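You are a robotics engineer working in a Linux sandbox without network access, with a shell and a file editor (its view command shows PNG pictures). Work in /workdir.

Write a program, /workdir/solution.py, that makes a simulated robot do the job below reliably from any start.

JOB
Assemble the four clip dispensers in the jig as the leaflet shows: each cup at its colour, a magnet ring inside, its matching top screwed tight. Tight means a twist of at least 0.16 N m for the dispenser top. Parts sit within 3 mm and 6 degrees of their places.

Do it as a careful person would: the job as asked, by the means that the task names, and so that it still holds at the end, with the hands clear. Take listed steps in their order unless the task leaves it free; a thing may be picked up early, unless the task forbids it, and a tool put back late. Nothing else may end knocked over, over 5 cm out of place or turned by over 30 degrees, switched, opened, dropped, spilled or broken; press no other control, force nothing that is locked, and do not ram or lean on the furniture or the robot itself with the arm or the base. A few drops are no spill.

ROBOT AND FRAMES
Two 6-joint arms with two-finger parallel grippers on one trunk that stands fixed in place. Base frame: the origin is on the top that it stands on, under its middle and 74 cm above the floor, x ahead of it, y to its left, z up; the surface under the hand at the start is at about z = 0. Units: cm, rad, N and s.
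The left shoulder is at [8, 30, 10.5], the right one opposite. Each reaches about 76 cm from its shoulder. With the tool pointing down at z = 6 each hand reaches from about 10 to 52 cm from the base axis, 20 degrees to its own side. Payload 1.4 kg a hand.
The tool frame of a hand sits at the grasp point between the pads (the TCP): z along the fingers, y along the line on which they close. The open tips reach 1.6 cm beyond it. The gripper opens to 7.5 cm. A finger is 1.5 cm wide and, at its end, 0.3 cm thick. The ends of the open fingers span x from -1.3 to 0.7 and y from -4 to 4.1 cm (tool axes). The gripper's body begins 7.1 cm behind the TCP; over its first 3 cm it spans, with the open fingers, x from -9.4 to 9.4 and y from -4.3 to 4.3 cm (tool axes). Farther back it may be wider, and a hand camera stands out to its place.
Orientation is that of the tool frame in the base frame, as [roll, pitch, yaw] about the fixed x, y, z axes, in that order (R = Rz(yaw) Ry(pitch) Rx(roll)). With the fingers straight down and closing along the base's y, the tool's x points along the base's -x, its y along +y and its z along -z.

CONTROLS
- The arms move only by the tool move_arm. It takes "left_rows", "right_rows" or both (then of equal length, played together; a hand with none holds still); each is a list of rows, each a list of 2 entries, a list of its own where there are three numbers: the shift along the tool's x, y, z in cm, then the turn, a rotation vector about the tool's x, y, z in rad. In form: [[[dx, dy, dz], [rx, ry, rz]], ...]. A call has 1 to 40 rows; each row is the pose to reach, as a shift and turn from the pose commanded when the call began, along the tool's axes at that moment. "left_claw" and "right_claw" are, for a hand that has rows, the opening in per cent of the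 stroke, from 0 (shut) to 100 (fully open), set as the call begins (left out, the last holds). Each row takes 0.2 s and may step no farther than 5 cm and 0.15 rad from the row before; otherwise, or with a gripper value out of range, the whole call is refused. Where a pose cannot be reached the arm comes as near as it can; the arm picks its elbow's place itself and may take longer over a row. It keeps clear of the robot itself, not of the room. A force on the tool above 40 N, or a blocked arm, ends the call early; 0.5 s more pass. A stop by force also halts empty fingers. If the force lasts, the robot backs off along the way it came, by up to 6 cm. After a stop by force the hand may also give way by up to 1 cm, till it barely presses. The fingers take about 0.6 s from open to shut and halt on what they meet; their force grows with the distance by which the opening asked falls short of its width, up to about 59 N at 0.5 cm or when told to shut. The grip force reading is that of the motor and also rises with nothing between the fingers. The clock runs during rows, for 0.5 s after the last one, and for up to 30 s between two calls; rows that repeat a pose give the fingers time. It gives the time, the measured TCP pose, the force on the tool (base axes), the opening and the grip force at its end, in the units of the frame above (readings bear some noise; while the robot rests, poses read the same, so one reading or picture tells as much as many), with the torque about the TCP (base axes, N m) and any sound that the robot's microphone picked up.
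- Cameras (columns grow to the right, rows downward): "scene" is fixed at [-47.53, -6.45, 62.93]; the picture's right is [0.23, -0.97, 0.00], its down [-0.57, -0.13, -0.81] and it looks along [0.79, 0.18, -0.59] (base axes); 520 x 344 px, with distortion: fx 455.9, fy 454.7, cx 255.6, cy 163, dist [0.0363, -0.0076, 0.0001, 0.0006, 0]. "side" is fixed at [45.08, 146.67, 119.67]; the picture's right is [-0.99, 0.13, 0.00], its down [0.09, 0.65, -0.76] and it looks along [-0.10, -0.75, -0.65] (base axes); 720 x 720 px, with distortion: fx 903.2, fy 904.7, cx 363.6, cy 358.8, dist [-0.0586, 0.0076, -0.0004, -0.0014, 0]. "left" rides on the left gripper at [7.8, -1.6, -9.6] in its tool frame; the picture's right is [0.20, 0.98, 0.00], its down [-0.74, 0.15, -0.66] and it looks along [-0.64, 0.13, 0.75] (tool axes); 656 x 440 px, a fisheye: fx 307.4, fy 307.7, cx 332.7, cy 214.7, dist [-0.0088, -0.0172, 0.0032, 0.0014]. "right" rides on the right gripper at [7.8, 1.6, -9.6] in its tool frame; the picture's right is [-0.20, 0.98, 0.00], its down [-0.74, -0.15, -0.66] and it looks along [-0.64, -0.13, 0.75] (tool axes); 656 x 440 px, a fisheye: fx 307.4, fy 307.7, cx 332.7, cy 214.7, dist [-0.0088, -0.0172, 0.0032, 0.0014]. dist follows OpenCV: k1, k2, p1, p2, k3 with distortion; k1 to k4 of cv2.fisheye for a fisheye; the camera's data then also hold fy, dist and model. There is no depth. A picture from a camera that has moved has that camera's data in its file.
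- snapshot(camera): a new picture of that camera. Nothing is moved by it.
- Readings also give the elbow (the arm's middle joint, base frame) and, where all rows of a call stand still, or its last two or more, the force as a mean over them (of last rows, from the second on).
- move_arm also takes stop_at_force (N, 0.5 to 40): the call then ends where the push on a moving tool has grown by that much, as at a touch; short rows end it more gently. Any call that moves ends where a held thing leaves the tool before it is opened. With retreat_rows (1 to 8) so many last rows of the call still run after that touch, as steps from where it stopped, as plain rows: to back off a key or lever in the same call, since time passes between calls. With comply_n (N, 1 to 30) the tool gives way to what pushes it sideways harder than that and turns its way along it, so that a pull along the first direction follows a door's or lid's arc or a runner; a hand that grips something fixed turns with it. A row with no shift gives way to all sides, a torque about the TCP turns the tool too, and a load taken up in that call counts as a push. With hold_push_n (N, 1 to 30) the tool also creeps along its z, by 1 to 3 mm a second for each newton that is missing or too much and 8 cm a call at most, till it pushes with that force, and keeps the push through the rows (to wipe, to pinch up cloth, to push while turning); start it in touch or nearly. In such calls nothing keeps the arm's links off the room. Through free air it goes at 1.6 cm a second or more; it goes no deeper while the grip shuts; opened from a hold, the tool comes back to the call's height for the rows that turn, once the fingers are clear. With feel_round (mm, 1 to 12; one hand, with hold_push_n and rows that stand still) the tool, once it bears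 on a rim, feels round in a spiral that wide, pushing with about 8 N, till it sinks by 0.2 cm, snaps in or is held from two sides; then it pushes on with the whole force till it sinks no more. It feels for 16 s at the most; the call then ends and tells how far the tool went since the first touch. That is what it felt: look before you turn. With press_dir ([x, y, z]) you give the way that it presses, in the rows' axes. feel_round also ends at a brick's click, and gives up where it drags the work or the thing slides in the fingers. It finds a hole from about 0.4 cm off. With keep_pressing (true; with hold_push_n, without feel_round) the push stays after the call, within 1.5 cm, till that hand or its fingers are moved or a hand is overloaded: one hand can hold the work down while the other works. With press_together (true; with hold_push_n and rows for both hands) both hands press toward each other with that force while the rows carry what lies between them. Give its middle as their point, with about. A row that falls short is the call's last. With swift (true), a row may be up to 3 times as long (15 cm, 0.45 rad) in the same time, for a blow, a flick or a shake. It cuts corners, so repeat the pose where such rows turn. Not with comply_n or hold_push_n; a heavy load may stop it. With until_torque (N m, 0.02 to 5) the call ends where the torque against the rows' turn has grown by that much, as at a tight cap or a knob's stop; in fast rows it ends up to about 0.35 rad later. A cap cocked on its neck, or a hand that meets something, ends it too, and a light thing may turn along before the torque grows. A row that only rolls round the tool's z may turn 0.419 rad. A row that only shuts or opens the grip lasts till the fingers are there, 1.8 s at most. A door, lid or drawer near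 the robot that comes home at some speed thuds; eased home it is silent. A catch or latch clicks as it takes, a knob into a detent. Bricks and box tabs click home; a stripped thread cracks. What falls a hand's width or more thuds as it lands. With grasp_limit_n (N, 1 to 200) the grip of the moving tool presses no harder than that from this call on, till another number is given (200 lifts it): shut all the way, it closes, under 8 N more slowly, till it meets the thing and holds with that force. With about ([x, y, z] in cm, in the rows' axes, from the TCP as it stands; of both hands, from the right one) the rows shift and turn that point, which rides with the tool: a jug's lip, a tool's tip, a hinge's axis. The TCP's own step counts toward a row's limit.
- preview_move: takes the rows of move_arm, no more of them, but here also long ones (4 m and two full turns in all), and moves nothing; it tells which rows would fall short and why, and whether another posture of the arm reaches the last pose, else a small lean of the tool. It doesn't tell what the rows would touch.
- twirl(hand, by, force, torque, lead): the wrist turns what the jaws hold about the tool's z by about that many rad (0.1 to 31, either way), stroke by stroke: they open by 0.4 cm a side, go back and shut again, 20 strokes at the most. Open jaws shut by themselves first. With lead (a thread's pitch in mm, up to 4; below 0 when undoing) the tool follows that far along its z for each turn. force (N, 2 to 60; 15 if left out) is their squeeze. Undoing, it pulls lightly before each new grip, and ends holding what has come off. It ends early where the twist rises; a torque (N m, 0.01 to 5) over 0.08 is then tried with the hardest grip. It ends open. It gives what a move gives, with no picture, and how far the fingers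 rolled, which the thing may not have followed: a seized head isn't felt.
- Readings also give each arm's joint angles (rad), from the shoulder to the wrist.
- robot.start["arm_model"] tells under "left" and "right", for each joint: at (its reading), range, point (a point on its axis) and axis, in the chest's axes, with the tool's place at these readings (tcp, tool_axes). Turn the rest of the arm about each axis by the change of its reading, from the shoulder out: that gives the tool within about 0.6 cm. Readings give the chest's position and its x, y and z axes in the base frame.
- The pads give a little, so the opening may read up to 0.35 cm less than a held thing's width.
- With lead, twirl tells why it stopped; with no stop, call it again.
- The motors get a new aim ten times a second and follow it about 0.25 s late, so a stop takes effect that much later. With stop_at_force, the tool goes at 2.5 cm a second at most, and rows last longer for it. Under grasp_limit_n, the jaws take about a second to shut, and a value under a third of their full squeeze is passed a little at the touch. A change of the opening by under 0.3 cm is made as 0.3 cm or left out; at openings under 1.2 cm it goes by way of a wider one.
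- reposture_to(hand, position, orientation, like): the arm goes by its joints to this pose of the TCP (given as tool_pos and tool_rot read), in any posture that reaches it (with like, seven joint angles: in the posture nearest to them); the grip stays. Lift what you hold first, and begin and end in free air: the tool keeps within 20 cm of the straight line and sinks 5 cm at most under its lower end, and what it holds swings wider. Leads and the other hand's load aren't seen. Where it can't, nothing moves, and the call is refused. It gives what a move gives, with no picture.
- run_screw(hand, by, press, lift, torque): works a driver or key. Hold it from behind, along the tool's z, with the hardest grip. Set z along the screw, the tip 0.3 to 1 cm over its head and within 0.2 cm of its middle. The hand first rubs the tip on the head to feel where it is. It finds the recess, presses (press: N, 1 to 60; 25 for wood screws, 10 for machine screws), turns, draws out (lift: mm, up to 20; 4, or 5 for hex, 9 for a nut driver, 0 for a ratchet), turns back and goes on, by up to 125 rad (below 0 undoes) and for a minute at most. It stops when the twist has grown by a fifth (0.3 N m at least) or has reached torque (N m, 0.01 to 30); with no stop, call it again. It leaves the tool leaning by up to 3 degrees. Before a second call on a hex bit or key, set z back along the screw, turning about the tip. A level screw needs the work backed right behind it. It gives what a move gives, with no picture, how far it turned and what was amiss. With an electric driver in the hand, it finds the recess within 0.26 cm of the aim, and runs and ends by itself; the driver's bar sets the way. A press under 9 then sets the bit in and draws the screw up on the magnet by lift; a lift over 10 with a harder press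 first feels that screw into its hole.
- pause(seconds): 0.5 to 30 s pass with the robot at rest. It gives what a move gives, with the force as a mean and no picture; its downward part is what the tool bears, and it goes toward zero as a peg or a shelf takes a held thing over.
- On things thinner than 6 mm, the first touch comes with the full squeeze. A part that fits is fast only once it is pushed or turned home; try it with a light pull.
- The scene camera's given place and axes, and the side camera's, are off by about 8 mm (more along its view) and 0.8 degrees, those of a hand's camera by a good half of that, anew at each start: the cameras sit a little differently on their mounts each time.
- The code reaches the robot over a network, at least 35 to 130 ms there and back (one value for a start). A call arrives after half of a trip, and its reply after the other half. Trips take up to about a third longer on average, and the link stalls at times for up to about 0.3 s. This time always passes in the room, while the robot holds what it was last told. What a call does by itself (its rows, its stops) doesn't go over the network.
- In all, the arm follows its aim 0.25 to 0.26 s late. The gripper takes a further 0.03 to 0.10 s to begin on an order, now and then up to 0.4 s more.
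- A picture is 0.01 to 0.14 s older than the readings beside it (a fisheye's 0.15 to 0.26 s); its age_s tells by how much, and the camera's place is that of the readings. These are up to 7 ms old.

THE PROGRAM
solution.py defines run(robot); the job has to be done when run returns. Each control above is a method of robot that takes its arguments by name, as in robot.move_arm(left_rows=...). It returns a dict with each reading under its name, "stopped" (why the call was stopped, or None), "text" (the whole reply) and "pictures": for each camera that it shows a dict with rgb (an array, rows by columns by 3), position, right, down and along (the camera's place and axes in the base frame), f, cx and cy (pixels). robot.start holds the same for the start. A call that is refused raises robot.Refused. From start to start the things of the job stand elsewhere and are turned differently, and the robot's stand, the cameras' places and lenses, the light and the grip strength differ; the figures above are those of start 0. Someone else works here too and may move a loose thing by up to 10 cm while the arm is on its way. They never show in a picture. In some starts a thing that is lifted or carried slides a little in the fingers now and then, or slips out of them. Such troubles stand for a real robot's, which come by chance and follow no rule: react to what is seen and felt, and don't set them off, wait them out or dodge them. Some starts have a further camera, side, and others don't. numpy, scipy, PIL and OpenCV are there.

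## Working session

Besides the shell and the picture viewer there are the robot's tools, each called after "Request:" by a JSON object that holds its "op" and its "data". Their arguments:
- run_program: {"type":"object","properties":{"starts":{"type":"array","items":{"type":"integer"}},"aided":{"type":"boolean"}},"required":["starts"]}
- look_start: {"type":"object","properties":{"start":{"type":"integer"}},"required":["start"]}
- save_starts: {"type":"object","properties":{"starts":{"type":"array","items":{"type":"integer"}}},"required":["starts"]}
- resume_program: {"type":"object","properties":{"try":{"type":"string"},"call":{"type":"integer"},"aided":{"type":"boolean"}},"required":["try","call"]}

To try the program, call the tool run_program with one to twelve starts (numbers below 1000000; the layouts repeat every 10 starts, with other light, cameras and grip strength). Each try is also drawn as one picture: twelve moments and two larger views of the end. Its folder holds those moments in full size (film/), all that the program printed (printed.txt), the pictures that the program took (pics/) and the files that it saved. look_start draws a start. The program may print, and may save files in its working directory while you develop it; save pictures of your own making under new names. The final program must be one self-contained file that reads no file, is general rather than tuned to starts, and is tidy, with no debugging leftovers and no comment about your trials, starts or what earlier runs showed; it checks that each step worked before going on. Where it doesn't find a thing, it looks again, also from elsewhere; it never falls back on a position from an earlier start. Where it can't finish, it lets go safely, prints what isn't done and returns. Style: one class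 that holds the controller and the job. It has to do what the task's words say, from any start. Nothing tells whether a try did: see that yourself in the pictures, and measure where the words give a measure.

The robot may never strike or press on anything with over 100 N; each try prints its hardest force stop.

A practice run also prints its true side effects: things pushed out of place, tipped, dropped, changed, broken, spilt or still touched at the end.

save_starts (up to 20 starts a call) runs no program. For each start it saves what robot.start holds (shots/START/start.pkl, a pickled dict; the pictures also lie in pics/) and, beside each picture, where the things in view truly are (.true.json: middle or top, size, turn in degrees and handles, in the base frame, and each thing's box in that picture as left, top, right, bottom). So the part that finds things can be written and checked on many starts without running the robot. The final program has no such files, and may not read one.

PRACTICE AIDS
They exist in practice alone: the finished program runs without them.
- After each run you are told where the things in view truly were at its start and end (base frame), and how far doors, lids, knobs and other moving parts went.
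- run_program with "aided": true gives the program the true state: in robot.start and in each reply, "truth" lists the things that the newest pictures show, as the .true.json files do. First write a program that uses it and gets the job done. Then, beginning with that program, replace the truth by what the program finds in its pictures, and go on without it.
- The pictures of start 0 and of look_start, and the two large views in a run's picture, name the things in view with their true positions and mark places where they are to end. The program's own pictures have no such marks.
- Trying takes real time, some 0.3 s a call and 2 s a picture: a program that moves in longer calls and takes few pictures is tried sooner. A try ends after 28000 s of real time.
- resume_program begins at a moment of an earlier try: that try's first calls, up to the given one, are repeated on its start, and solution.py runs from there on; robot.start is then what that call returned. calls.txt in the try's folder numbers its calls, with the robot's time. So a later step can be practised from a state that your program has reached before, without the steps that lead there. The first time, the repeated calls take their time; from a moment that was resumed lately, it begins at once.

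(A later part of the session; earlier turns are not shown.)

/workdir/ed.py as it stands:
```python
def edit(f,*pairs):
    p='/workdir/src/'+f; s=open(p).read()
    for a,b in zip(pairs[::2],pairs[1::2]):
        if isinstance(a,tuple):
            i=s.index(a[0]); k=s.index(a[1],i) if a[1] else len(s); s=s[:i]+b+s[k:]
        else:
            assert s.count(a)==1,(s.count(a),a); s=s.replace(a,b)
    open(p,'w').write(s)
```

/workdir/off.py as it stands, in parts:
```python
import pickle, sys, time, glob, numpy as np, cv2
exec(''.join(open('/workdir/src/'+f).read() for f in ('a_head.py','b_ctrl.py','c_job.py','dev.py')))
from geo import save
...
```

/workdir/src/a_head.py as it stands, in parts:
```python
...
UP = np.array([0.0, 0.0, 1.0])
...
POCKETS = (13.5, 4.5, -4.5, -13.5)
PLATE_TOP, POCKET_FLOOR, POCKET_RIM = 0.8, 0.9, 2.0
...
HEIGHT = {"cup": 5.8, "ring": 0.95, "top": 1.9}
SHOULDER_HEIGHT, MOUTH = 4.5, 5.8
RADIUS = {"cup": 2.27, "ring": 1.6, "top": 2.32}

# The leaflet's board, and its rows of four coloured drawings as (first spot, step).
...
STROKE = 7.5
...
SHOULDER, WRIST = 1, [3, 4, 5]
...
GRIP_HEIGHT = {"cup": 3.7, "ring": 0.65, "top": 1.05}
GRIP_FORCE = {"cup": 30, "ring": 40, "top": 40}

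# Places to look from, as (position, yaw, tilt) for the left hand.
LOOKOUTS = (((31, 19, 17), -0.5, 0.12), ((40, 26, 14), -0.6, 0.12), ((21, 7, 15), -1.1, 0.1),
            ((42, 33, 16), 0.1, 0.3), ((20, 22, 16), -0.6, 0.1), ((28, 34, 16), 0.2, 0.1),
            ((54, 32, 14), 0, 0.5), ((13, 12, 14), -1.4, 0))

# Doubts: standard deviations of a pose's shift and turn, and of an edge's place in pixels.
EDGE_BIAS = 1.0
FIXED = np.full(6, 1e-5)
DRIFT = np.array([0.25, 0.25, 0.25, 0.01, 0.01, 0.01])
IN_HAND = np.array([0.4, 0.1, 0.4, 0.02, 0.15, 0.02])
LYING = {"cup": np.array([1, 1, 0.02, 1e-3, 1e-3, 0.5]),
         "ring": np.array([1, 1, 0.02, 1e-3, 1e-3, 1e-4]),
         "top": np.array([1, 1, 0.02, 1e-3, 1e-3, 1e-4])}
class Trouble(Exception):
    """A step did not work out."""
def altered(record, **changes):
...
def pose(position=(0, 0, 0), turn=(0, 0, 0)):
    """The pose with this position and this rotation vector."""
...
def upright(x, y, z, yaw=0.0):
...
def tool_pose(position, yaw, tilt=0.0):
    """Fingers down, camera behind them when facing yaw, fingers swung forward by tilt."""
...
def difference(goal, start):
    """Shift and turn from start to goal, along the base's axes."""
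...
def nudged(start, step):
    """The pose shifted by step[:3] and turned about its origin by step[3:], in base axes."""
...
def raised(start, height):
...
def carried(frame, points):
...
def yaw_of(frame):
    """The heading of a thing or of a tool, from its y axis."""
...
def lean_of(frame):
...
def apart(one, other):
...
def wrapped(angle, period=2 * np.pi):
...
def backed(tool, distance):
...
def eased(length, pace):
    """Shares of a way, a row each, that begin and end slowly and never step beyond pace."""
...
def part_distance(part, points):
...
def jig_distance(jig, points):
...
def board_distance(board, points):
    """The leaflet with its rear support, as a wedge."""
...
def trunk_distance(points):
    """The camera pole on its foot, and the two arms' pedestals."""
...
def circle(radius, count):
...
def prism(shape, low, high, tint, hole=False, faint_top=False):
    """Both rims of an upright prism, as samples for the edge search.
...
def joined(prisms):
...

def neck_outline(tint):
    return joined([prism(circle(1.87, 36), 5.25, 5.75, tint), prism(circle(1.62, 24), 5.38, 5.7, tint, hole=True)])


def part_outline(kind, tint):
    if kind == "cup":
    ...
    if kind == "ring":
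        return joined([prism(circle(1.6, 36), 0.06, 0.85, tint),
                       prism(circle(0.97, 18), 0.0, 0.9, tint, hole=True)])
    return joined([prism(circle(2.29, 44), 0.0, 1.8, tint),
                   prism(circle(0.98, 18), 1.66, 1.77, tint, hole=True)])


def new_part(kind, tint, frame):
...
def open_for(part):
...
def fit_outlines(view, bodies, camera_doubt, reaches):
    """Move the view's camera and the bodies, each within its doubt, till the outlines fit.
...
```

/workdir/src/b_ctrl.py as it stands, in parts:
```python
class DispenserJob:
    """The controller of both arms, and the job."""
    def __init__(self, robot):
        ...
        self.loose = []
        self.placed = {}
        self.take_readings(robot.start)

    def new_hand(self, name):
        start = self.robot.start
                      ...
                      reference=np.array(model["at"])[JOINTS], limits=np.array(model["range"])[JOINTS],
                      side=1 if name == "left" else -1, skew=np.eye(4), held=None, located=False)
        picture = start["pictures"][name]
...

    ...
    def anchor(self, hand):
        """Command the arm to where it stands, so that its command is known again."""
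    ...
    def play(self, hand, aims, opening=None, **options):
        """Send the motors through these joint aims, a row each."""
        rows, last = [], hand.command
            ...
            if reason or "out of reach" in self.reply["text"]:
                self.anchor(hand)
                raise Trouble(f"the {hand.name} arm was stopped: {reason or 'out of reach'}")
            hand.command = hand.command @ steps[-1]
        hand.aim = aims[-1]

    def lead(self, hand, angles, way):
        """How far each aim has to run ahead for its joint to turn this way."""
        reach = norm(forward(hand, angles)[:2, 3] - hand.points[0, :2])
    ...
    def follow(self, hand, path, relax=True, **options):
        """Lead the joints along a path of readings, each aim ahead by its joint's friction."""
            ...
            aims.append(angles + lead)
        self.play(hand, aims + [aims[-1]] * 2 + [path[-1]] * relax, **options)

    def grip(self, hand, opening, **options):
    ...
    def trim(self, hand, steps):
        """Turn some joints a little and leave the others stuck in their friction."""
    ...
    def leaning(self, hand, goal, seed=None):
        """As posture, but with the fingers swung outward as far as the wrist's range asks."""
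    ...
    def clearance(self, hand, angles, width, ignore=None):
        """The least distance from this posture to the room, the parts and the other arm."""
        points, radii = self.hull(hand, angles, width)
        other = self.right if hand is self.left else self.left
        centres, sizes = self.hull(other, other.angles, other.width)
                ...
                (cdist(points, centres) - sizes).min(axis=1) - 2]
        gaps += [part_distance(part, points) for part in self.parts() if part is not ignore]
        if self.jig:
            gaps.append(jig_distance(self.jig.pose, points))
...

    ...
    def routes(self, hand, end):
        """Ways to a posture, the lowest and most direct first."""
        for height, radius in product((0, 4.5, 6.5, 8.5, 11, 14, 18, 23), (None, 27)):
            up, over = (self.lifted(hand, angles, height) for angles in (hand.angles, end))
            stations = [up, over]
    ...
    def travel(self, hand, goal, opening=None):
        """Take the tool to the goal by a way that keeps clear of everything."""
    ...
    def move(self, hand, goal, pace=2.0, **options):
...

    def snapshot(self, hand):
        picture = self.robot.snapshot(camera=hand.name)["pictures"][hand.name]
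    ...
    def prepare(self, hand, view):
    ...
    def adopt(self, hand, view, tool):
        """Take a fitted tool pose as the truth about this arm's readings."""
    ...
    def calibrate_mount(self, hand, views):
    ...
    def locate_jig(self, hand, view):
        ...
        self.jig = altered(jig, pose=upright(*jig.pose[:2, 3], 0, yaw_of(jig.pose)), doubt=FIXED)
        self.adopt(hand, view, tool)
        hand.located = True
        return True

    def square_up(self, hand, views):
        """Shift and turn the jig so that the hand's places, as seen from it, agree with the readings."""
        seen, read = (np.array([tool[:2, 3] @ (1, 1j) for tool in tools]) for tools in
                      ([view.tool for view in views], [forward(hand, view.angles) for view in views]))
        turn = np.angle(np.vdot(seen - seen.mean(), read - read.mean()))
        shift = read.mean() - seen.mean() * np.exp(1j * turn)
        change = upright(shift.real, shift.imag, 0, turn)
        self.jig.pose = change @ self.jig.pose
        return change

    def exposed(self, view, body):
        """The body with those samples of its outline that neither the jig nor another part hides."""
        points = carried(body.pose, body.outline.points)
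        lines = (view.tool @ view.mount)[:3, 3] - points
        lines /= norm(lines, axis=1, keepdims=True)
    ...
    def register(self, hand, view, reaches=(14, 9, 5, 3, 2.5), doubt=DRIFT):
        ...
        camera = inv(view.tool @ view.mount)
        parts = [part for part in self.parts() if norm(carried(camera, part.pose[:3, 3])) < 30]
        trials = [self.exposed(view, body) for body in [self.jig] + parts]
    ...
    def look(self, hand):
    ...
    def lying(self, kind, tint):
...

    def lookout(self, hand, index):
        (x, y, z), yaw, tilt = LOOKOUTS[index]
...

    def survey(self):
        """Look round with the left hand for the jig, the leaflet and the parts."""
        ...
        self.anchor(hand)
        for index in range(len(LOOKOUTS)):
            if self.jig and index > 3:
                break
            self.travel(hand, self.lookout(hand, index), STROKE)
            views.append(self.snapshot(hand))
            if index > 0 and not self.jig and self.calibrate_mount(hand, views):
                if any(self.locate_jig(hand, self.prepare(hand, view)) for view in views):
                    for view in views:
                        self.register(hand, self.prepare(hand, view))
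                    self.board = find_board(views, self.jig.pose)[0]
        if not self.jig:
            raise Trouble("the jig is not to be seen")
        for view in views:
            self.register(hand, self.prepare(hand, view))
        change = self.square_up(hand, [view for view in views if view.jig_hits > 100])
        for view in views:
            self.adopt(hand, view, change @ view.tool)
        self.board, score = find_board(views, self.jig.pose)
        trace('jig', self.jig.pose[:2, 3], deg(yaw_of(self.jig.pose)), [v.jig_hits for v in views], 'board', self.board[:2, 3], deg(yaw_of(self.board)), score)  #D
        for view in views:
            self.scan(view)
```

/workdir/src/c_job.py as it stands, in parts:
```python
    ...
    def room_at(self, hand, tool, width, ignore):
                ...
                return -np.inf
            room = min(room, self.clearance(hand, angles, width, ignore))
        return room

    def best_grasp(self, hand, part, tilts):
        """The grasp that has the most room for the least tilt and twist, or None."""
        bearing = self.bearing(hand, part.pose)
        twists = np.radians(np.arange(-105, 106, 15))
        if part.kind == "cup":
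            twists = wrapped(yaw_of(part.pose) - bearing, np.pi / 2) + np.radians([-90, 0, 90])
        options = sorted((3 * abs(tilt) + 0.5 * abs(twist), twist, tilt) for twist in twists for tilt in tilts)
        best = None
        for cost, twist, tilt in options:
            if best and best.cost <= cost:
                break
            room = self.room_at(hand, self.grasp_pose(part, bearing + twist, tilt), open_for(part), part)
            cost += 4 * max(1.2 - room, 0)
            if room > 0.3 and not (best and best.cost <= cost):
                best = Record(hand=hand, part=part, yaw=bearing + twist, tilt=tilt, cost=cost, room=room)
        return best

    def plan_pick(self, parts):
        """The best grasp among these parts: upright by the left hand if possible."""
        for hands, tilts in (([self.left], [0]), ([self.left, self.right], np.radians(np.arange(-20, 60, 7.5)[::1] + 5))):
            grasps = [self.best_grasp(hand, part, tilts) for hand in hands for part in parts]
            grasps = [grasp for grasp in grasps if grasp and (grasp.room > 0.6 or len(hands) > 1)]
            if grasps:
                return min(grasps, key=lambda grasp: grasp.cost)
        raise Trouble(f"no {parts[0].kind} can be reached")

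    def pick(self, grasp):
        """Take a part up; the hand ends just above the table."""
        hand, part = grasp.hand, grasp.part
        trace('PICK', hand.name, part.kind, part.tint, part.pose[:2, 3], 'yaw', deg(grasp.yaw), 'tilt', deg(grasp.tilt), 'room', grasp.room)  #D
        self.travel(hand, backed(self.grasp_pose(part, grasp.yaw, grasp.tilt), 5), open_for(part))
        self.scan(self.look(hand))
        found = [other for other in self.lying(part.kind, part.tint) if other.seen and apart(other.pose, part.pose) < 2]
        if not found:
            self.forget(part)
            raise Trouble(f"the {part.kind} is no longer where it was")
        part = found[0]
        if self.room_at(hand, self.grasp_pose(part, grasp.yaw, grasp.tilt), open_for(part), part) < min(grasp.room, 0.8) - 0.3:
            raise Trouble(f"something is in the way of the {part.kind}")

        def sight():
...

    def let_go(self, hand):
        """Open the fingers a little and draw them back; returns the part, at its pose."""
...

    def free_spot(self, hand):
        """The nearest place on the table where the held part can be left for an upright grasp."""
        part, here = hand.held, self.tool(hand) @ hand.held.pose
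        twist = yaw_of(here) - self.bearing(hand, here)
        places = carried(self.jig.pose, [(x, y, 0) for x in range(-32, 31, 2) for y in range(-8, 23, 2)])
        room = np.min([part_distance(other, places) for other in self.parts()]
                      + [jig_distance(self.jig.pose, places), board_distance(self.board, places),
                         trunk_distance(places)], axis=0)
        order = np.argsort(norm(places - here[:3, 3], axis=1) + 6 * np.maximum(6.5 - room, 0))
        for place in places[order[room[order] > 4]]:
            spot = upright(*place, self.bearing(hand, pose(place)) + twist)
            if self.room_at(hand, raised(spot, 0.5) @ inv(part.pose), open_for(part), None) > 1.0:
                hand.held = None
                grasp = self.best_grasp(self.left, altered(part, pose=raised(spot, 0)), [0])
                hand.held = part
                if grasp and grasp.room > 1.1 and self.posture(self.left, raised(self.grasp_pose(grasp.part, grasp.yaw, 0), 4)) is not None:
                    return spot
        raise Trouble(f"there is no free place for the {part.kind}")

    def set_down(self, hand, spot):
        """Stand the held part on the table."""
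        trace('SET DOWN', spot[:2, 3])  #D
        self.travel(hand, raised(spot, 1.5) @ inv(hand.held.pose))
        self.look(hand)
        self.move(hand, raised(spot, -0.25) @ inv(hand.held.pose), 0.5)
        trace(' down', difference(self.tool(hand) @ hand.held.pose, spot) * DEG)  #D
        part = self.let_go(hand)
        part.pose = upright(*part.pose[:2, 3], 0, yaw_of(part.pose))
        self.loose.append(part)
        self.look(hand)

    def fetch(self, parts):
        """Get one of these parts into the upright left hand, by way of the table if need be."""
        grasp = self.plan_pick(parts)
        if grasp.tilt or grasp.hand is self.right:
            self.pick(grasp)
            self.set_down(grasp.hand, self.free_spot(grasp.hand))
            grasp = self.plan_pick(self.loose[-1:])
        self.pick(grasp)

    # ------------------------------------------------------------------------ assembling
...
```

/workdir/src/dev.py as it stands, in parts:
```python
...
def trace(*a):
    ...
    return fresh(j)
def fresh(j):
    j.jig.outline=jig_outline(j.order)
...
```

```bash
cd /workdir && cp -r src src_ctx3 && python3 - <<'E'
from ed import edit
edit('a_head.py',
'''GRIP_FORCE = {"cup": 30, "ring": 40, "top": 40}
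''','''GRIP_FORCE = {"cup": 30, "ring": 40, "top": 40}

# Parts are assembled with the fingers swung forward a little, which eases the reach.
WORK_TILT = 0.12
RELAY_TILTS = np.radians(np.arange(-15, 61, 7.5))

# Screwing: the wrist's roll each way, the push as a depth of command, and torques in N m.
ROLL_RANGE, PRESS = 1.78, 1.0
SEAT_TORQUE, TIGHT_TORQUE = 0.15, 0.36
LEAST_TURN, MOST_TURN = np.radians([200, 900])

STEP_BUDGET = 100
''',
'''SHOULDER_HEIGHT, MOUTH = 4.5, 5.8
''','''SHOULDER_HEIGHT, MOUTH = 4.5, 5.8
RING_SEAT, TOP_LOOSE, TOP_TIGHT = 5.4, 5.3, 4.8
''',
'''            ((54, 32, 14), 0, 0.5), ((13, 12, 14), -1.4, 0))
''','''            ((54, 32, 14), 0, 0.5), ((13, 12, 14), -1.4, 0), ((17, -4, 14), -1.3, 0.3),
            ((44, 42, 14), 0.5, 0.4), ((50, 22, 14), -0.1, 0.4), ((22, 36, 14), 0.9, 0))
RIGHT_LOOKOUTS = (((23, -26, 15), 0.2, 0), ((22, -14, 15), 0.5, 0.1), ((20, -5, 16), 0.4, 0.1))
''',
'''FIXED = np.full(6, 1e-5)
''','''FIXED = np.full(6, 1e-5)
LOST = np.array([1.5, 1.5, 1.5, 0.04, 0.04, 0.04])
IN_POCKET = np.array([0.1, 0.1, 0.01, 1e-4, 1e-4, 1e-4])
ON_CUP = np.array([0.15, 0.15, 0.2, 1e-4, 1e-4, 1e-4])
''',
('def neck_outline','def part_outline'),'''def band_outline(tint):
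    return prism(circle(1.87, 36), 5.25, 5.75, tint)


def neck_outline(tint):
    return joined([band_outline(tint), prism(circle(1.62, 24), 5.38, 5.7, tint, hole=True)])


def eye_outline(count):
    """The hole through a ring, whose shape shows how the ring leans."""
    return prism(circle(0.97, count), 0.0, 0.9, "black", hole=True)


''',
'''        return joined([prism(circle(1.6, 36), 0.06, 0.85, tint),
                       prism(circle(0.97, 18), 0.0, 0.9, tint, hole=True)])
''','''        return joined([prism(circle(1.6, 36), 0.06, 0.85, tint), eye_outline(18)])
''')
edit('b_ctrl.py',
'''        self.placed = {}
''','''        self.placed = {}
        self.done = set()
        self.missed_at = None
''',
'''skew=np.eye(4), held=None, located=False)''','''skew=np.eye(4), held=None, ready=False)''',
'''        """Send the motors through these joint aims, a row each."""''','''        """Send the motors through these joint aims, a row each; False if until_torque ends it."""''',
'''                self.anchor(hand)
                raise Trouble(''','''                trace('STOP', reason, '|', self.reply['text'][:250].replace('\\n', ' '), self.reply[hand.name + '_ft_torque'], self.reply.get('sound'))  #D
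                self.anchor(hand)
                if "until_torque" in options and any(word in str(reason) for word in ("torque", "twist")):
                    return False
                raise Trouble(''',
'''        hand.aim = aims[-1]

''','''        hand.aim = aims[-1]
        return True

''',
'''        self.play(hand, aims + [aims[-1]] * 2''','''        return self.play(hand, aims + [aims[-1]] * 2''',
'''        """The least distance from this posture to the room, the parts and the other arm."""''',
'''        """The least distance from this posture to the room, the other arm and the parts not at ignore."""''',
'''        gaps += [part_distance(part, points) for part in self.parts() if part is not ignore]''',
'''        gaps += [part_distance(part, points) for part in self.parts()
                 if ignore is None or apart(part.pose, ignore) > 1]''',
'''        for height, radius in product((0, 4.5, 6.5, 8.5, 11, 14, 18, 23), (None, 27)):
''','''        # An empty hand passes over any part that may have been moved; a load is carried low.
        lowest = 2.8 + hand.held.pose[2, 3] if hand.held else 8.3
        for height, radius in product(lowest + np.array([0, 2, 4, 6, 8, 11, 15]), (None, 27)):
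''',
'''        self.adopt(hand, view, tool)
        hand.located = True
        return True
''','''        self.adopt(hand, view, tool)
        return True

    def relocate(self, hand, view):
        """Find how far off an arm's readings are by trying many tilts against the known things."""
        trials = []
        for turn in product((-0.07, 0, 0.07), repeat=3):
            rough = altered(view, tool=nudged(view.tool, np.r_[0, 0, 0, turn]))
            bodies = [altered(self.exposed(rough, body), doubt=FIXED) for body in [self.jig] + self.uncovered()]
            tool = fit_outlines(rough, bodies, LOST, (14, 9, 5, 3, 2.5))
            trials.append((sum(body.hits for body in bodies), bodies[0].match, tool))
        hits, match, tool = max(trials, key=lambda trial: trial[0])
        trace('relocate', hits, match, difference(tool, view.tool) * DEG, sorted(t[0] for t in trials)[-8:])  #D
        if hits < 100 or match < 0.5:
            return False
        self.adopt(hand, view, tool)
        return True
''',
'''    def snapshot(self, hand):''','''    def uncovered(self):
        """The parts that no top hides."""
        return self.loose + [part for (kind, slot), part in self.placed.items()
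                             if kind == "top" or ("top", slot) not in self.placed]

    def snapshot(self, hand):''',
'''        parts = [part for part in self.parts() if norm(''','''        parts = [part for part in self.uncovered() if norm(''',
('    def lookout(','    def survey('),'',
'''        for index in range(len(LOOKOUTS)):
            if self.jig and index > 3:
                break
            self.travel(hand, self.lookout(hand, index), STROKE)
''','''        for index, lookout in enumerate(LOOKOUTS):
            if self.jig and index > 3:
                break
            self.travel(hand, tool_pose(*lookout), STROKE)
''',
'''        for view in views:
            self.scan(view)
''','''        for view in views:
            self.scan(view)
        hand.ready = True

    def enlist_right(self):
        """Calibrate the right hand's camera and find its arm's errors, with the left hand out of the way."""
        hand, views = self.right, []
        self.travel(self.left, tool_pose(*LOOKOUTS[5]))
        self.anchor(hand)
        for lookout in RIGHT_LOOKOUTS:
            self.travel(hand, tool_pose(*lookout), STROKE)
            views.append(self.snapshot(hand))
        hand.ready = self.calibrate_mount(hand, views) and self.relocate(hand, self.prepare(hand, views[-1]))
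        if not hand.ready:
            raise Trouble("the right hand does not see the jig")

    def search(self, kind):
        """Look round till a loose part of this kind is seen, first where one went missing."""
        hand, places = self.left, [tool_pose(*lookout) for lookout in LOOKOUTS]
        if self.missed_at is not None:
            places.sort(key=lambda place: apart(place @ pose((-5, 0, 0)), self.missed_at))
            places[:0] = [tool_pose(carried(upright(*self.missed_at[:2, 3], 13, yaw), (-8, 0, 0)), yaw, WORK_TILT)
                          for yaw in self.bearing(hand, self.missed_at) + np.array([0, -0.9, 0.9])]
        for place in places:
            try:
                self.travel(hand, place, STROKE)
            except Trouble:
                continue
            self.scan(self.look(hand))
            if any(part.kind == kind for part in self.loose):
                return
        raise Trouble(f"a {kind} is nowhere to be seen")
''')
edit('c_job.py',
'''room = min(room, self.clearance(hand, angles, width, ignore))''','''room = min(room, self.clearance(hand, angles, width, ignore))''',
('    def best_grasp','    def let_go'),'''    def best_grasp(self, hand, part, tilts):
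        """The grasp that has the most room for the least tilt and twist, or None."""
        bearing = self.bearing(hand, part.pose)
        twists = np.radians(np.arange(-105, 106, 15))
        if part.kind == "cup":
            twists = wrapped(yaw_of(part.pose) - bearing, np.pi / 2) + np.radians([-90, 0, 90])
        best = None
        for cost, twist, tilt in sorted((3 * abs(tilt - WORK_TILT) + 0.5 * abs(twist), twist, tilt)
                                        for twist in twists for tilt in tilts):
            if best and best.cost <= cost:
                break
            room = self.room_at(hand, self.grasp_pose(part, bearing + twist, tilt), open_for(part), part.pose)
            cost += 4 * max(1.2 - room, 0)
            if room > 0.3 and not (best and best.cost <= cost):
                best = Record(hand=hand, part=part, yaw=bearing + twist, tilt=tilt, cost=cost, room=room)
        return best

    def plan_pick(self, parts):
        """The best grasp among these parts: one that suits the jig if possible, else one for a relay."""
        for hand, tilts, least_room in ((self.left, [WORK_TILT], 0.6), (self.left, RELAY_TILTS, 0.6),
                                        (self.right, RELAY_TILTS, 0.6), (self.left, RELAY_TILTS, 0.3)):
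            grasps = [self.best_grasp(hand, part, tilts) for part in parts]
            grasps = [grasp for grasp in grasps if grasp and grasp.room > least_room]
            if grasps:
                return min(grasps, key=lambda grasp: grasp.cost)
        raise Trouble(f"no {parts[0].kind} can be reached")

    def close_on(self, hand, part, yaw, tilt):
        """With the open fingers around a part: line them up, lower them and shut them."""
        def sight():
            self.look(hand)
            if not part.seen:
                raise Trouble(f"the {part.kind} is not between the fingers")
            return self.grasp_pose(part, yaw, tilt)

        goal = self.line_up(hand, sight, 0.8, 0.3 if part.kind == "cup" else 0.17)
        for _ in range(3):
            self.sink(hand, goal[2, 3])
            goal = sight()
            trace(' at grasp', difference(goal, self.tool(hand)) * DEG)  #D
            if abs(self.tool(hand)[2, 3] - goal[2, 3]) < (0.4 if part.kind == "cup" else 0.2):
                break
        self.shut(hand, part)

    def shut(self, hand, part):
        """Grip the part; returns its pose in the tool's frame."""
        self.grip(hand, 0, grasp_limit_n=GRIP_FORCE[part.kind])
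        trace(' closed', hand.width, self.reply[hand.name + '_gripper_force'])  #D
        if not self.spans(hand, part):
            raise Trouble(f"the fingers missed the {part.kind}")

    def spans(self, hand, part):
        return abs(hand.width - 2 * RADIUS[part.kind] + 0.1) < 0.45

    def seat_in_hand(self, hand, part):
        """The pose in the tool's frame of a part that the fingers have just centred."""
        tool = self.tool(hand)
        seat = inv(tool) @ upright(*part.pose[:3, 3], yaw_of(tool))
        seat[1, 3] = 0
        return seat

    def take_up(self, hand, part):
        """Lift the gripped part a little and see how it sits."""
        self.forget(part)
        hand.held = new_part(part.kind, part.tint, self.seat_in_hand(hand, part))
        self.move(hand, raised(self.tool(hand), 1.5))
        self.look(hand)

    def pick(self, grasp):
        """Take a part from the table."""
        hand, part, yaw, tilt = grasp.hand, grasp.part, grasp.yaw, grasp.tilt
        trace('PICK', hand.name, part.kind, part.tint, part.pose[:2, 3], 'yaw', deg(grasp.yaw), 'tilt', deg(grasp.tilt), 'room', grasp.room)  #D
        self.missed_at = part.pose
        self.travel(hand, backed(self.grasp_pose(part, yaw, tilt), 5), open_for(part))
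        self.scan(self.look(hand))
        found = [other for other in self.lying(part.kind, part.tint) if other.seen and apart(other.pose, part.pose) < 2]
        if not found:
            self.forget(part)
            raise Trouble(f"the {part.kind} is no longer where it was")
        part = found[0]
        goal = self.grasp_pose(part, yaw, tilt)
        if self.room_at(hand, goal, open_for(part), part.pose) < min(grasp.room, 0.8) - 0.3:
            raise Trouble(f"something is in the way of the {part.kind}")
        self.move(hand, self.hover(hand, goal, 0.8))
        self.close_on(hand, part, yaw, tilt)
        self.take_up(hand, part)

''',
('    def free_spot',None),'''    def free_spot(self, hand):
        """The nearest place on the table where the held part can be left for the working grasp."""
        part, here = hand.held, self.tool(hand) @ hand.held.pose
        twist = yaw_of(here) - self.bearing(hand, here)
        places = carried(self.jig.pose, [(x, y, 0) for x in range(-32, 31, 2) for y in range(-8, 23, 2)])
        room = np.min([part_distance(other, places) for other in self.parts()]
                      + [jig_distance(self.jig.pose, places), board_distance(self.board, places),
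                         trunk_distance(places)], axis=0)
        order = np.argsort(norm(places - here[:3, 3], axis=1) + 6 * np.maximum(6.5 - room, 0))
        bare, bystander = altered(self.left, held=None), self.right.angles
        for place in places[order[room[order] > 4]]:
            spot = upright(*place, self.bearing(hand, pose(place)) + twist)
            if self.room_at(hand, raised(spot, 0.5) @ inv(part.pose), open_for(part), None) > 1.0:
                grasp = self.best_grasp(bare, altered(part, pose=spot), [WORK_TILT])
                if grasp and grasp.cost < 0.8 and self.posture(bare, raised(self.grasp_pose(grasp.part, grasp.yaw, 0), 2)) is not None:
                    return spot
        raise Trouble(f"there is no free place for the {part.kind}")

    def set_down(self, hand):
        """Stand the held part on the table, where the left hand can take it as it should."""
        spot = self.free_spot(hand)
        trace('SET DOWN', spot[:2, 3])  #D
        self.travel(hand, raised(spot, 1.5) @ inv(hand.held.pose))
        self.look(hand)
        self.move(hand, raised(spot, -0.25) @ inv(hand.held.pose), 0.5)
        trace(' down', difference(self.tool(hand) @ hand.held.pose, spot) * DEG)  #D
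        part = self.let_go(hand)
        part.pose = upright(*part.pose[:2, 3], 0, yaw_of(part.pose))
        self.loose.append(part)
        self.look(hand)
        if hand is self.right:
            self.travel(hand, tool_pose(*RIGHT_REST))

    def suits_jig(self, hand):
        """Whether the held part sits in the fingers as its assembly needs."""
        part = hand.held
        due = inv(self.grasp_pose(altered(part, pose=np.eye(4)), 0, WORK_TILT))
        middle = GRIP_HEIGHT[part.kind] * UP
        across, _, depth = carried(part.pose, middle) - carried(due, middle)
        tilt = np.arccos(np.clip(part.pose[:3, 2] @ due[:3, 2], -1, 1))
        trace(' suits', across, depth, deg(tilt))  #D
        return hand is self.left and tilt < 0.1 and abs(across) < 0.8 and abs(depth) < DEPTH_PLAY[part.kind]

    # ------------------------------------------------------------------------ assembling

    def pocket(self, slot):
        return self.jig.pose @ upright(POCKETS[slot], 0, POCKET_FLOOR, -np.pi / 2)

    def over_cup(self, slot, height, yaw):
        return upright(*self.placed["cup", slot].pose[:2, 3], POCKET_FLOOR + height, yaw)

    def bring_over(self, hand, seat, height, twists):
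        """Carry the held part over its seat, at the first twist that leaves the arm room; returns its yaw."""
        def cost(index):
            angles = self.posture(hand, seat @ upright(0, 0, height, twists[index]) @ inv(hand.held.pose))
            return np.inf if angles is None else index + 4 * max(1.5 - self.clearance(hand, angles, hand.width), 0)

        twist = twists[min(range(len(twists)), key=cost)]
        trace('OVER', hand.held.kind, hand.held.tint, deg(twist))  #D
        self.travel(hand, seat @ upright(0, 0, height, twist) @ inv(hand.held.pose))
        return yaw_of(seat) + twist

    def lower_into(self, hand, entry, depth, tolerance, relax=True):
        """Line the held part up with the pose that entry() gives, and lower it by depth."""
        def sight():
            self.look(hand)
            return raised(entry(), -0.1) @ inv(hand.held.pose)

        goal = self.line_up(hand, sight, 0.65, tolerance)
        self.sink(hand, goal[2, 3] - depth, relax)

    def load_height(self, hand):
        """How high above the pockets' floors the held part's underside is seen."""
        self.look(hand)
        trace(' load at', (self.tool(hand) @ hand.held.pose)[:3, 3], deg(lean_of(self.tool(hand) @ hand.held.pose)), self.reply[hand.name + '_wrist_force'])  #D
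        return (self.tool(hand) @ hand.held.pose)[2, 3] - POCKET_FLOOR

    def insert_cup(self, hand):
        slot, depth = self.order.index(hand.held.tint), POCKET_RIM - POCKET_FLOOR
        yaw = self.bring_over(hand, self.pocket(slot), depth + 2, np.radians([0, 90, -90]))
        seat = upright(*self.pocket(slot)[:3, 3], yaw)
        self.lower_into(hand, lambda: raised(seat, depth), depth + 0.1, 0.08)
        hand.held.outline = neck_outline(hand.held.tint)
        if self.load_height(hand) > 0.55:
            raise Trouble("the cup rests on the pocket's rim")
        cup = self.placed["cup", slot] = altered(self.let_go(hand), pose=seat, doubt=IN_POCKET)
        self.look(hand)
        trace(' placed', cup.seen, cup.stat, difference(cup.pose, seat) * DEG)  #D
        if not cup.seen or apart(cup.pose, seat) > 0.3:
            del self.placed["cup", slot]
            raise Trouble("the cup does not stand in its pocket")
        self.done.add(("cup", slot))

    def insert_ring(self, hand, slot):
        mouth = self.over_cup(slot, MOUTH, yaw_of(self.pocket(slot)))
        yaw = self.bring_over(hand, mouth, 2.2, np.radians([0, -25, 25, -50, 50]))
        self.lower_into(hand, lambda: self.over_cup(slot, MOUTH, yaw), MOUTH - RING_SEAT + 0.15, 0.07)
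        if self.load_height(hand) > MOUTH - 0.05:
            raise Trouble("the ring rests on the cup's rim")
        self.let_go(hand)
        self.placed["ring", slot] = altered(new_part("ring", "black", self.over_cup(slot, RING_SEAT, 0)),
                                            outline=eye_outline(30), doubt=ON_CUP)
        self.check_ring(hand, slot)

    def check_ring(self, hand, slot):
        """See that the ring lies level in the cup's mouth."""
        cup, ring = self.placed["cup", slot], self.placed["ring", slot]
        cup.outline = band_outline(cup.tint)
        view = self.look(hand)
        trial = altered(ring, pose=self.over_cup(slot, RING_SEAT, 0), doubt=ON_CUP + (0, 0, 0, 0.2, 0.2, 0))
        fit_outlines(view, [trial], FIXED, (8, 5, 3, 2.5))
        trace(' ring', trial.hits, trial.match, difference(trial.pose, self.over_cup(slot, RING_SEAT, 0)) * DEG)  #D
        if trial.match < 0.5:
            del self.placed["ring", slot]
            cup.outline = neck_outline(cup.tint)
            raise Trouble("the ring is not in the cup")
        if lean_of(trial.pose) > 0.05:
            ring.pose = upright(*trial.pose[:2, 3], POCKET_FLOOR + MOUTH - 0.25)
            raise Trouble("the ring lies askew")
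        self.done.add(("ring", slot))

    def reach_for(self, hand, part, yaw):
        """Bring the open fingers around a part that lies on a cup, and shut them."""
        self.travel(hand, backed(self.grasp_pose(part, yaw, WORK_TILT), 4), open_for(part))
        self.look(hand)
        self.move(hand, self.hover(hand, self.grasp_pose(part, yaw, WORK_TILT), 0.8))
        self.close_on(hand, part, yaw, WORK_TILT)

    def lift_ring(self, hand, slot):
        """Take a ring that lies askew from its cup again."""
        cup = self.placed["cup", slot]
        self.reach_for(hand, self.placed["ring", slot], yaw_of(self.pocket(slot)))
        cup.outline = neck_outline(cup.tint)
        self.take_up(hand, self.placed.pop(("ring", slot)))

    # ------------------------------------------------------------------------ screwing

    def seat_top(self, hand):
        slot = self.order.index(hand.held.tint)
        mouth = self.over_cup(slot, MOUTH, yaw_of(self.pocket(slot)))
        yaw = self.bring_over(hand, mouth, 2.6, np.radians([35, 15, -5, -25, -45]))
        self.lower_into(hand, lambda: self.over_cup(slot, MOUTH + 0.3, yaw), 1.5, 0.07, relax=False)
        if self.load_height(hand) > TOP_LOOSE + 0.3:
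            raise Trouble("the top rests on the cup's rim")
        seat, hand.held = hand.held.pose, None
        self.placed["top", slot] = altered(new_part("top", self.order[slot], self.over_cup(slot, TOP_LOOSE, yaw)),
                                           doubt=ON_CUP, turned=0.0)
        self.screw(hand, slot, seat)

    def orbit(self, hand, start, centre, way):
        """Postures that turn the tool from start about the vertical through centre, as far as there is room."""
        def posture(turn, seed):
            return self.leaning(hand, pose(centre[:3, 3], turn * UP) @ pose(-centre[:3, 3]) @ start, seed)

        angles, span = hand.angles, 0.0
        while span < 4:
            angles = posture(way * (span + 0.06), angles)
            if angles is None or way * angles[5] > ROLL_RANGE or self.clearance(hand, angles, hand.width, centre) < 1:
                break
            span += 0.06
        path = [hand.angles]
        for share in eased(span, 0.11):
            path.append(posture(way * span * share, path[-1]))
        return path[1:], span

    def stroke(self, hand, slot, seat):
        """Turn the gripped top on as far as the wrist goes; True if it has met resistance."""
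        top, yaw = self.placed["top", slot], yaw_of(self.tool(hand))
        pressed = self.over_cup(slot, top.pose[2, 3] - POCKET_FLOOR - PRESS, yaw_of(self.tool(hand) @ seat))
        path, span = self.orbit(hand, pressed @ inv(seat), pressed, -1)
        free = self.follow(hand, path, False, until_torque=SEAT_TORQUE)
        top.turned += (yaw - yaw_of(self.tool(hand)) + 1) % (2 * np.pi) - 1
        top.pose[2, 3] = POCKET_FLOOR + max(TOP_LOOSE - 0.064 * top.turned, TOP_TIGHT)
        trace(' stroke', deg(span), 'turned', deg(top.turned), free, 'T', self.reply['left_ft_torque'], self.reply['left_wrist_force'], hand.width, vs_truth(self, top.pose, 'top'))  #D
        return not free

    def tighten(self, hand, slot, seat):
        """Wind the command on beyond the seated top; True once the twist is well above what is asked."""
        here = self.tool(hand) @ seat
        for turn in np.arange(0.1, 0.33, 0.045):
            goal = self.over_cup(slot, here[2, 3] - POCKET_FLOOR - PRESS / 2, yaw_of(here) - turn)
            angles = self.leaning(hand, goal @ inv(seat), hand.angles)
            if angles is None:
                break
            self.play(hand, [(hand.aim + angles) / 2, angles, angles])
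            trace(' tighten', deg(turn), deg(wrapped(yaw_of(here) - yaw_of(self.tool(hand) @ seat))), self.reply['left_ft_torque'], self.reply.get('sound'))  #D
            if self.reply[hand.name + "_ft_torque"][2] > TIGHT_TORQUE:
                return True
        return False

    def regrip(self, hand, slot):
        """Turn the open fingers back around the top and grip it anew; returns its pose in the tool's frame."""
        top = self.placed["top", slot]
        top.pose = self.over_cup(slot, top.pose[2, 3] - POCKET_FLOOR, 0)
        start = self.grasp_pose(top, yaw_of(self.tool(hand)), WORK_TILT)
        path, span = self.orbit(hand, start, top.pose, 1)
        self.follow(hand, path)
        yaw = yaw_of(start) + span
        for attempt in range(4):
            self.look(hand)
            if not top.seen:
                raise Trouble("the top is not between the fingers")
            goal = self.grasp_pose(top, yaw, WORK_TILT)
            error = difference(goal, self.tool(hand))
            trace(' regrip', top.stat, top.pose[:3, 3] - self.over_cup(slot, 0, 0)[:3, 3], error * DEG, vs_truth(self, top.pose, 'top'))  #D
            if abs(error[2]) > 0.35 or norm(error[3:5]) > 0.05:
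                self.move(hand, goal, 1.0)
            elif norm(error[:2]) > 0.25:
                self.trim(hand, self.correction(hand, goal, WRIST, 3)[0])
            else:
                break
        self.shut(hand, top)
        return self.seat_in_hand(hand, top)

    def screw(self, hand, slot, seat):
        """Screw the gripped top down stroke by stroke, tighten it and leave it."""
        top, tight = self.placed["top", slot], False
        for _ in range(8):
            tight = self.stroke(hand, slot, seat) and self.tighten(hand, slot, seat)
            self.play(hand, [hand.angles] * 2)
            self.grip(hand, open_for(top))
            if tight or top.turned > MOST_TURN:
                break
            seat = self.regrip(hand, slot)
        self.move(hand, backed(self.tool(hand), 4))
        self.look(hand)
        trace(' top', tight, deg(top.turned), top.seen, top.stat, top.pose[:3, 3] - self.over_cup(slot, 0, 0)[:3, 3], vs_truth(self, top.pose, 'top'))  #D
        if not tight or top.turned < LEAST_TURN:
            raise Trouble("the top does not screw down")
        self.done.add(("top", slot))

    def resume_top(self, hand, slot):
        """Grip a top that is on its cup but not yet tight, and go on screwing."""
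        top = self.placed["top", slot]
        self.reach_for(hand, top, yaw_of(self.pocket(slot)) + 0.5)
        self.screw(hand, slot, self.seat_in_hand(hand, top))

    # ------------------------------------------------------------------------ the job

    def open_steps(self):
        """What is left to do as (kind, slot), in the leaflet's order."""
        return [step for step in product(("cup", "ring", "top"), range(4)) if step not in self.done]

    def advance(self):
        """Take the one next action that the state of the work calls for."""
        hand, kind = self.left, self.open_steps()[0][0]
        slots = [slot for other, slot in self.open_steps() if other == kind]
        begun = [slot for slot in slots if (kind, slot) in self.placed]
        parts = [part for part in self.loose if part.kind == kind]
        if self.right.held:
            self.set_down(self.right)
        elif hand.held and not (hand.held.kind == kind and self.suits_jig(hand)):
            self.set_down(hand)
        elif hand.held and kind == "cup":
            self.insert_cup(hand)
        elif hand.held and kind == "ring":
            self.insert_ring(hand, slots[0])
        elif hand.held:
            self.seat_top(hand)
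        elif begun:
            (self.lift_ring if kind == "ring" else self.resume_top)(hand, begun[0])
        elif not parts:
            self.search(kind)
        else:
            grasp = self.plan_pick(parts)
            if not grasp.hand.ready:
                return self.enlist_right()
            if grasp.hand is self.right:
                self.travel(hand, tool_pose(*LOOKOUTS[5]))
            self.pick(grasp)

    def recover(self, hand):
        """After a trouble, find out whether the load is still there and draw back from the work."""
        self.anchor(hand)
        if hand.held and not self.spans(hand, hand.held):
            self.missed_at, hand.held = self.tool(hand), None
        if hand.held:
            hand.held.outline = part_outline(hand.held.kind, hand.held.tint)
            self.move(hand, raised(self.tool(hand), 2))
        else:
            self.grip(hand, max(hand.width, 6.4))
            self.move(hand, backed(self.tool(hand), 4))
        self.scan(self.look(hand))

    def work(self):
        troubled = False
        for _ in range(STEP_BUDGET):
            if not self.open_steps():
                return
            mark(self)  #D
            try:
                if troubled:
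                    troubled = False
                    for hand in (self.right, self.left):
                        if hand.ready:
                            self.recover(hand)
                self.advance()
            except (Trouble, self.robot.Refused) as trouble:
                print(f"Trying again: {trouble}")
                trace('TROUBLE', trouble)  #D
                troubled = True

    def run(self):
        self.survey()
        self.work()
        self.travel(self.left, tool_pose(*LOOKOUTS[0]), STROKE)
        self.look(self.left)
        trace('END', self.open_steps())  #D
        print("left to do:", self.open_steps())
''')
edit('a_head.py','''RIGHT_LOOKOUTS = (''','''RIGHT_REST = ((24, -34, 15), -0.2, 0)
RIGHT_LOOKOUTS = (''','''GRIP_FORCE = {''','''DEPTH_PLAY = {"cup": 1.2, "ring": 0.3, "top": 0.6}
GRIP_FORCE = {''')
edit('c_job.py',', bystander = altered(self.left, held=None), self.right.angles',' = altered(self.left, held=None)')
edit('b_ctrl.py','other = self.right if hand is self.left else self.left','other = self.right if hand.name == "left" else self.left')
E
cat >> src/dev.py <<'E'
def mark(j):
    r=REC[0]
    if r is not None and hasattr(r,'mark'):
        r.mark(j); trace('t',j.reply['t'])
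        if r.truth: trace('   TRUTH',' '.join(f"{t['name'].split()[-1][0]}{t['centre']}/{t.get('tilt')}".replace(' ','') for t in r.truth if 'centre' in t and any(n in t['name'] for n in ('dispenser cup','magnet ring','dispenser top')) and (t['centre'][2]>3.2 or t.get('tilt',0)>3)))
E
cat > src/full.py <<'E'
def run(robot):
    rec=Recorder(robot); t0=time.time(); j=DispenserJob(rec)
    try:
        j.run()
    except Exception:
        trace(traceback.format_exc()[-700:]); print(traceback.format_exc()[-300:])
    finally:
        trace('real',time.time()-t0,'cpu',time.process_time(),'sim',j.reply['t']); rec.save()
E
./mk full; sed -i 's/^def fresh(j):/def fresh(j):\n    return j\ndef fresh_old(j):/' src/dev.py; ./mk full
```

```text
(no output)
```

```bash
cd /workdir && python3 - <<'E'
from ed import edit
edit('c_job.py','''        parts = [part for part in self.loose if part.kind == kind]
        if self.right.held:''','''        tints = ["black"] + [self.order[slot] for slot in slots]
        parts = [part for part in self.loose if part.kind == kind and part.tint in tints]
        if self.right.held:''','''            self.search(kind)
''','''            self.search(kind, tints)
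''')
edit('b_ctrl.py','def search(self, kind):','def search(self, kind, tints):','''            if any(part.kind == kind for part in self.loose):''','''            if any(self.lying(kind, tint) for tint in tints):''')
E
cat > src/quick.py <<'E'
class Quick(DispenserJob):
    def open_steps(self):
        cups=[s for k,s in self.done if k=='cup']
        return [st for st in super().open_steps() if not cups or st[1] in cups]
def run(robot):
    rec=Recorder(robot); t0=time.time(); j=Quick(rec)
    try:
        j.run()
    except Exception:
        trace(traceback.format_exc()[-700:]); print(traceback.format_exc()[-300:])
    finally:
        trace('real',time.time()-t0,'cpu',time.process_time(),'sim',j.reply['t']); rec.save()
E
./mk quick
```

```text
(no output)
```

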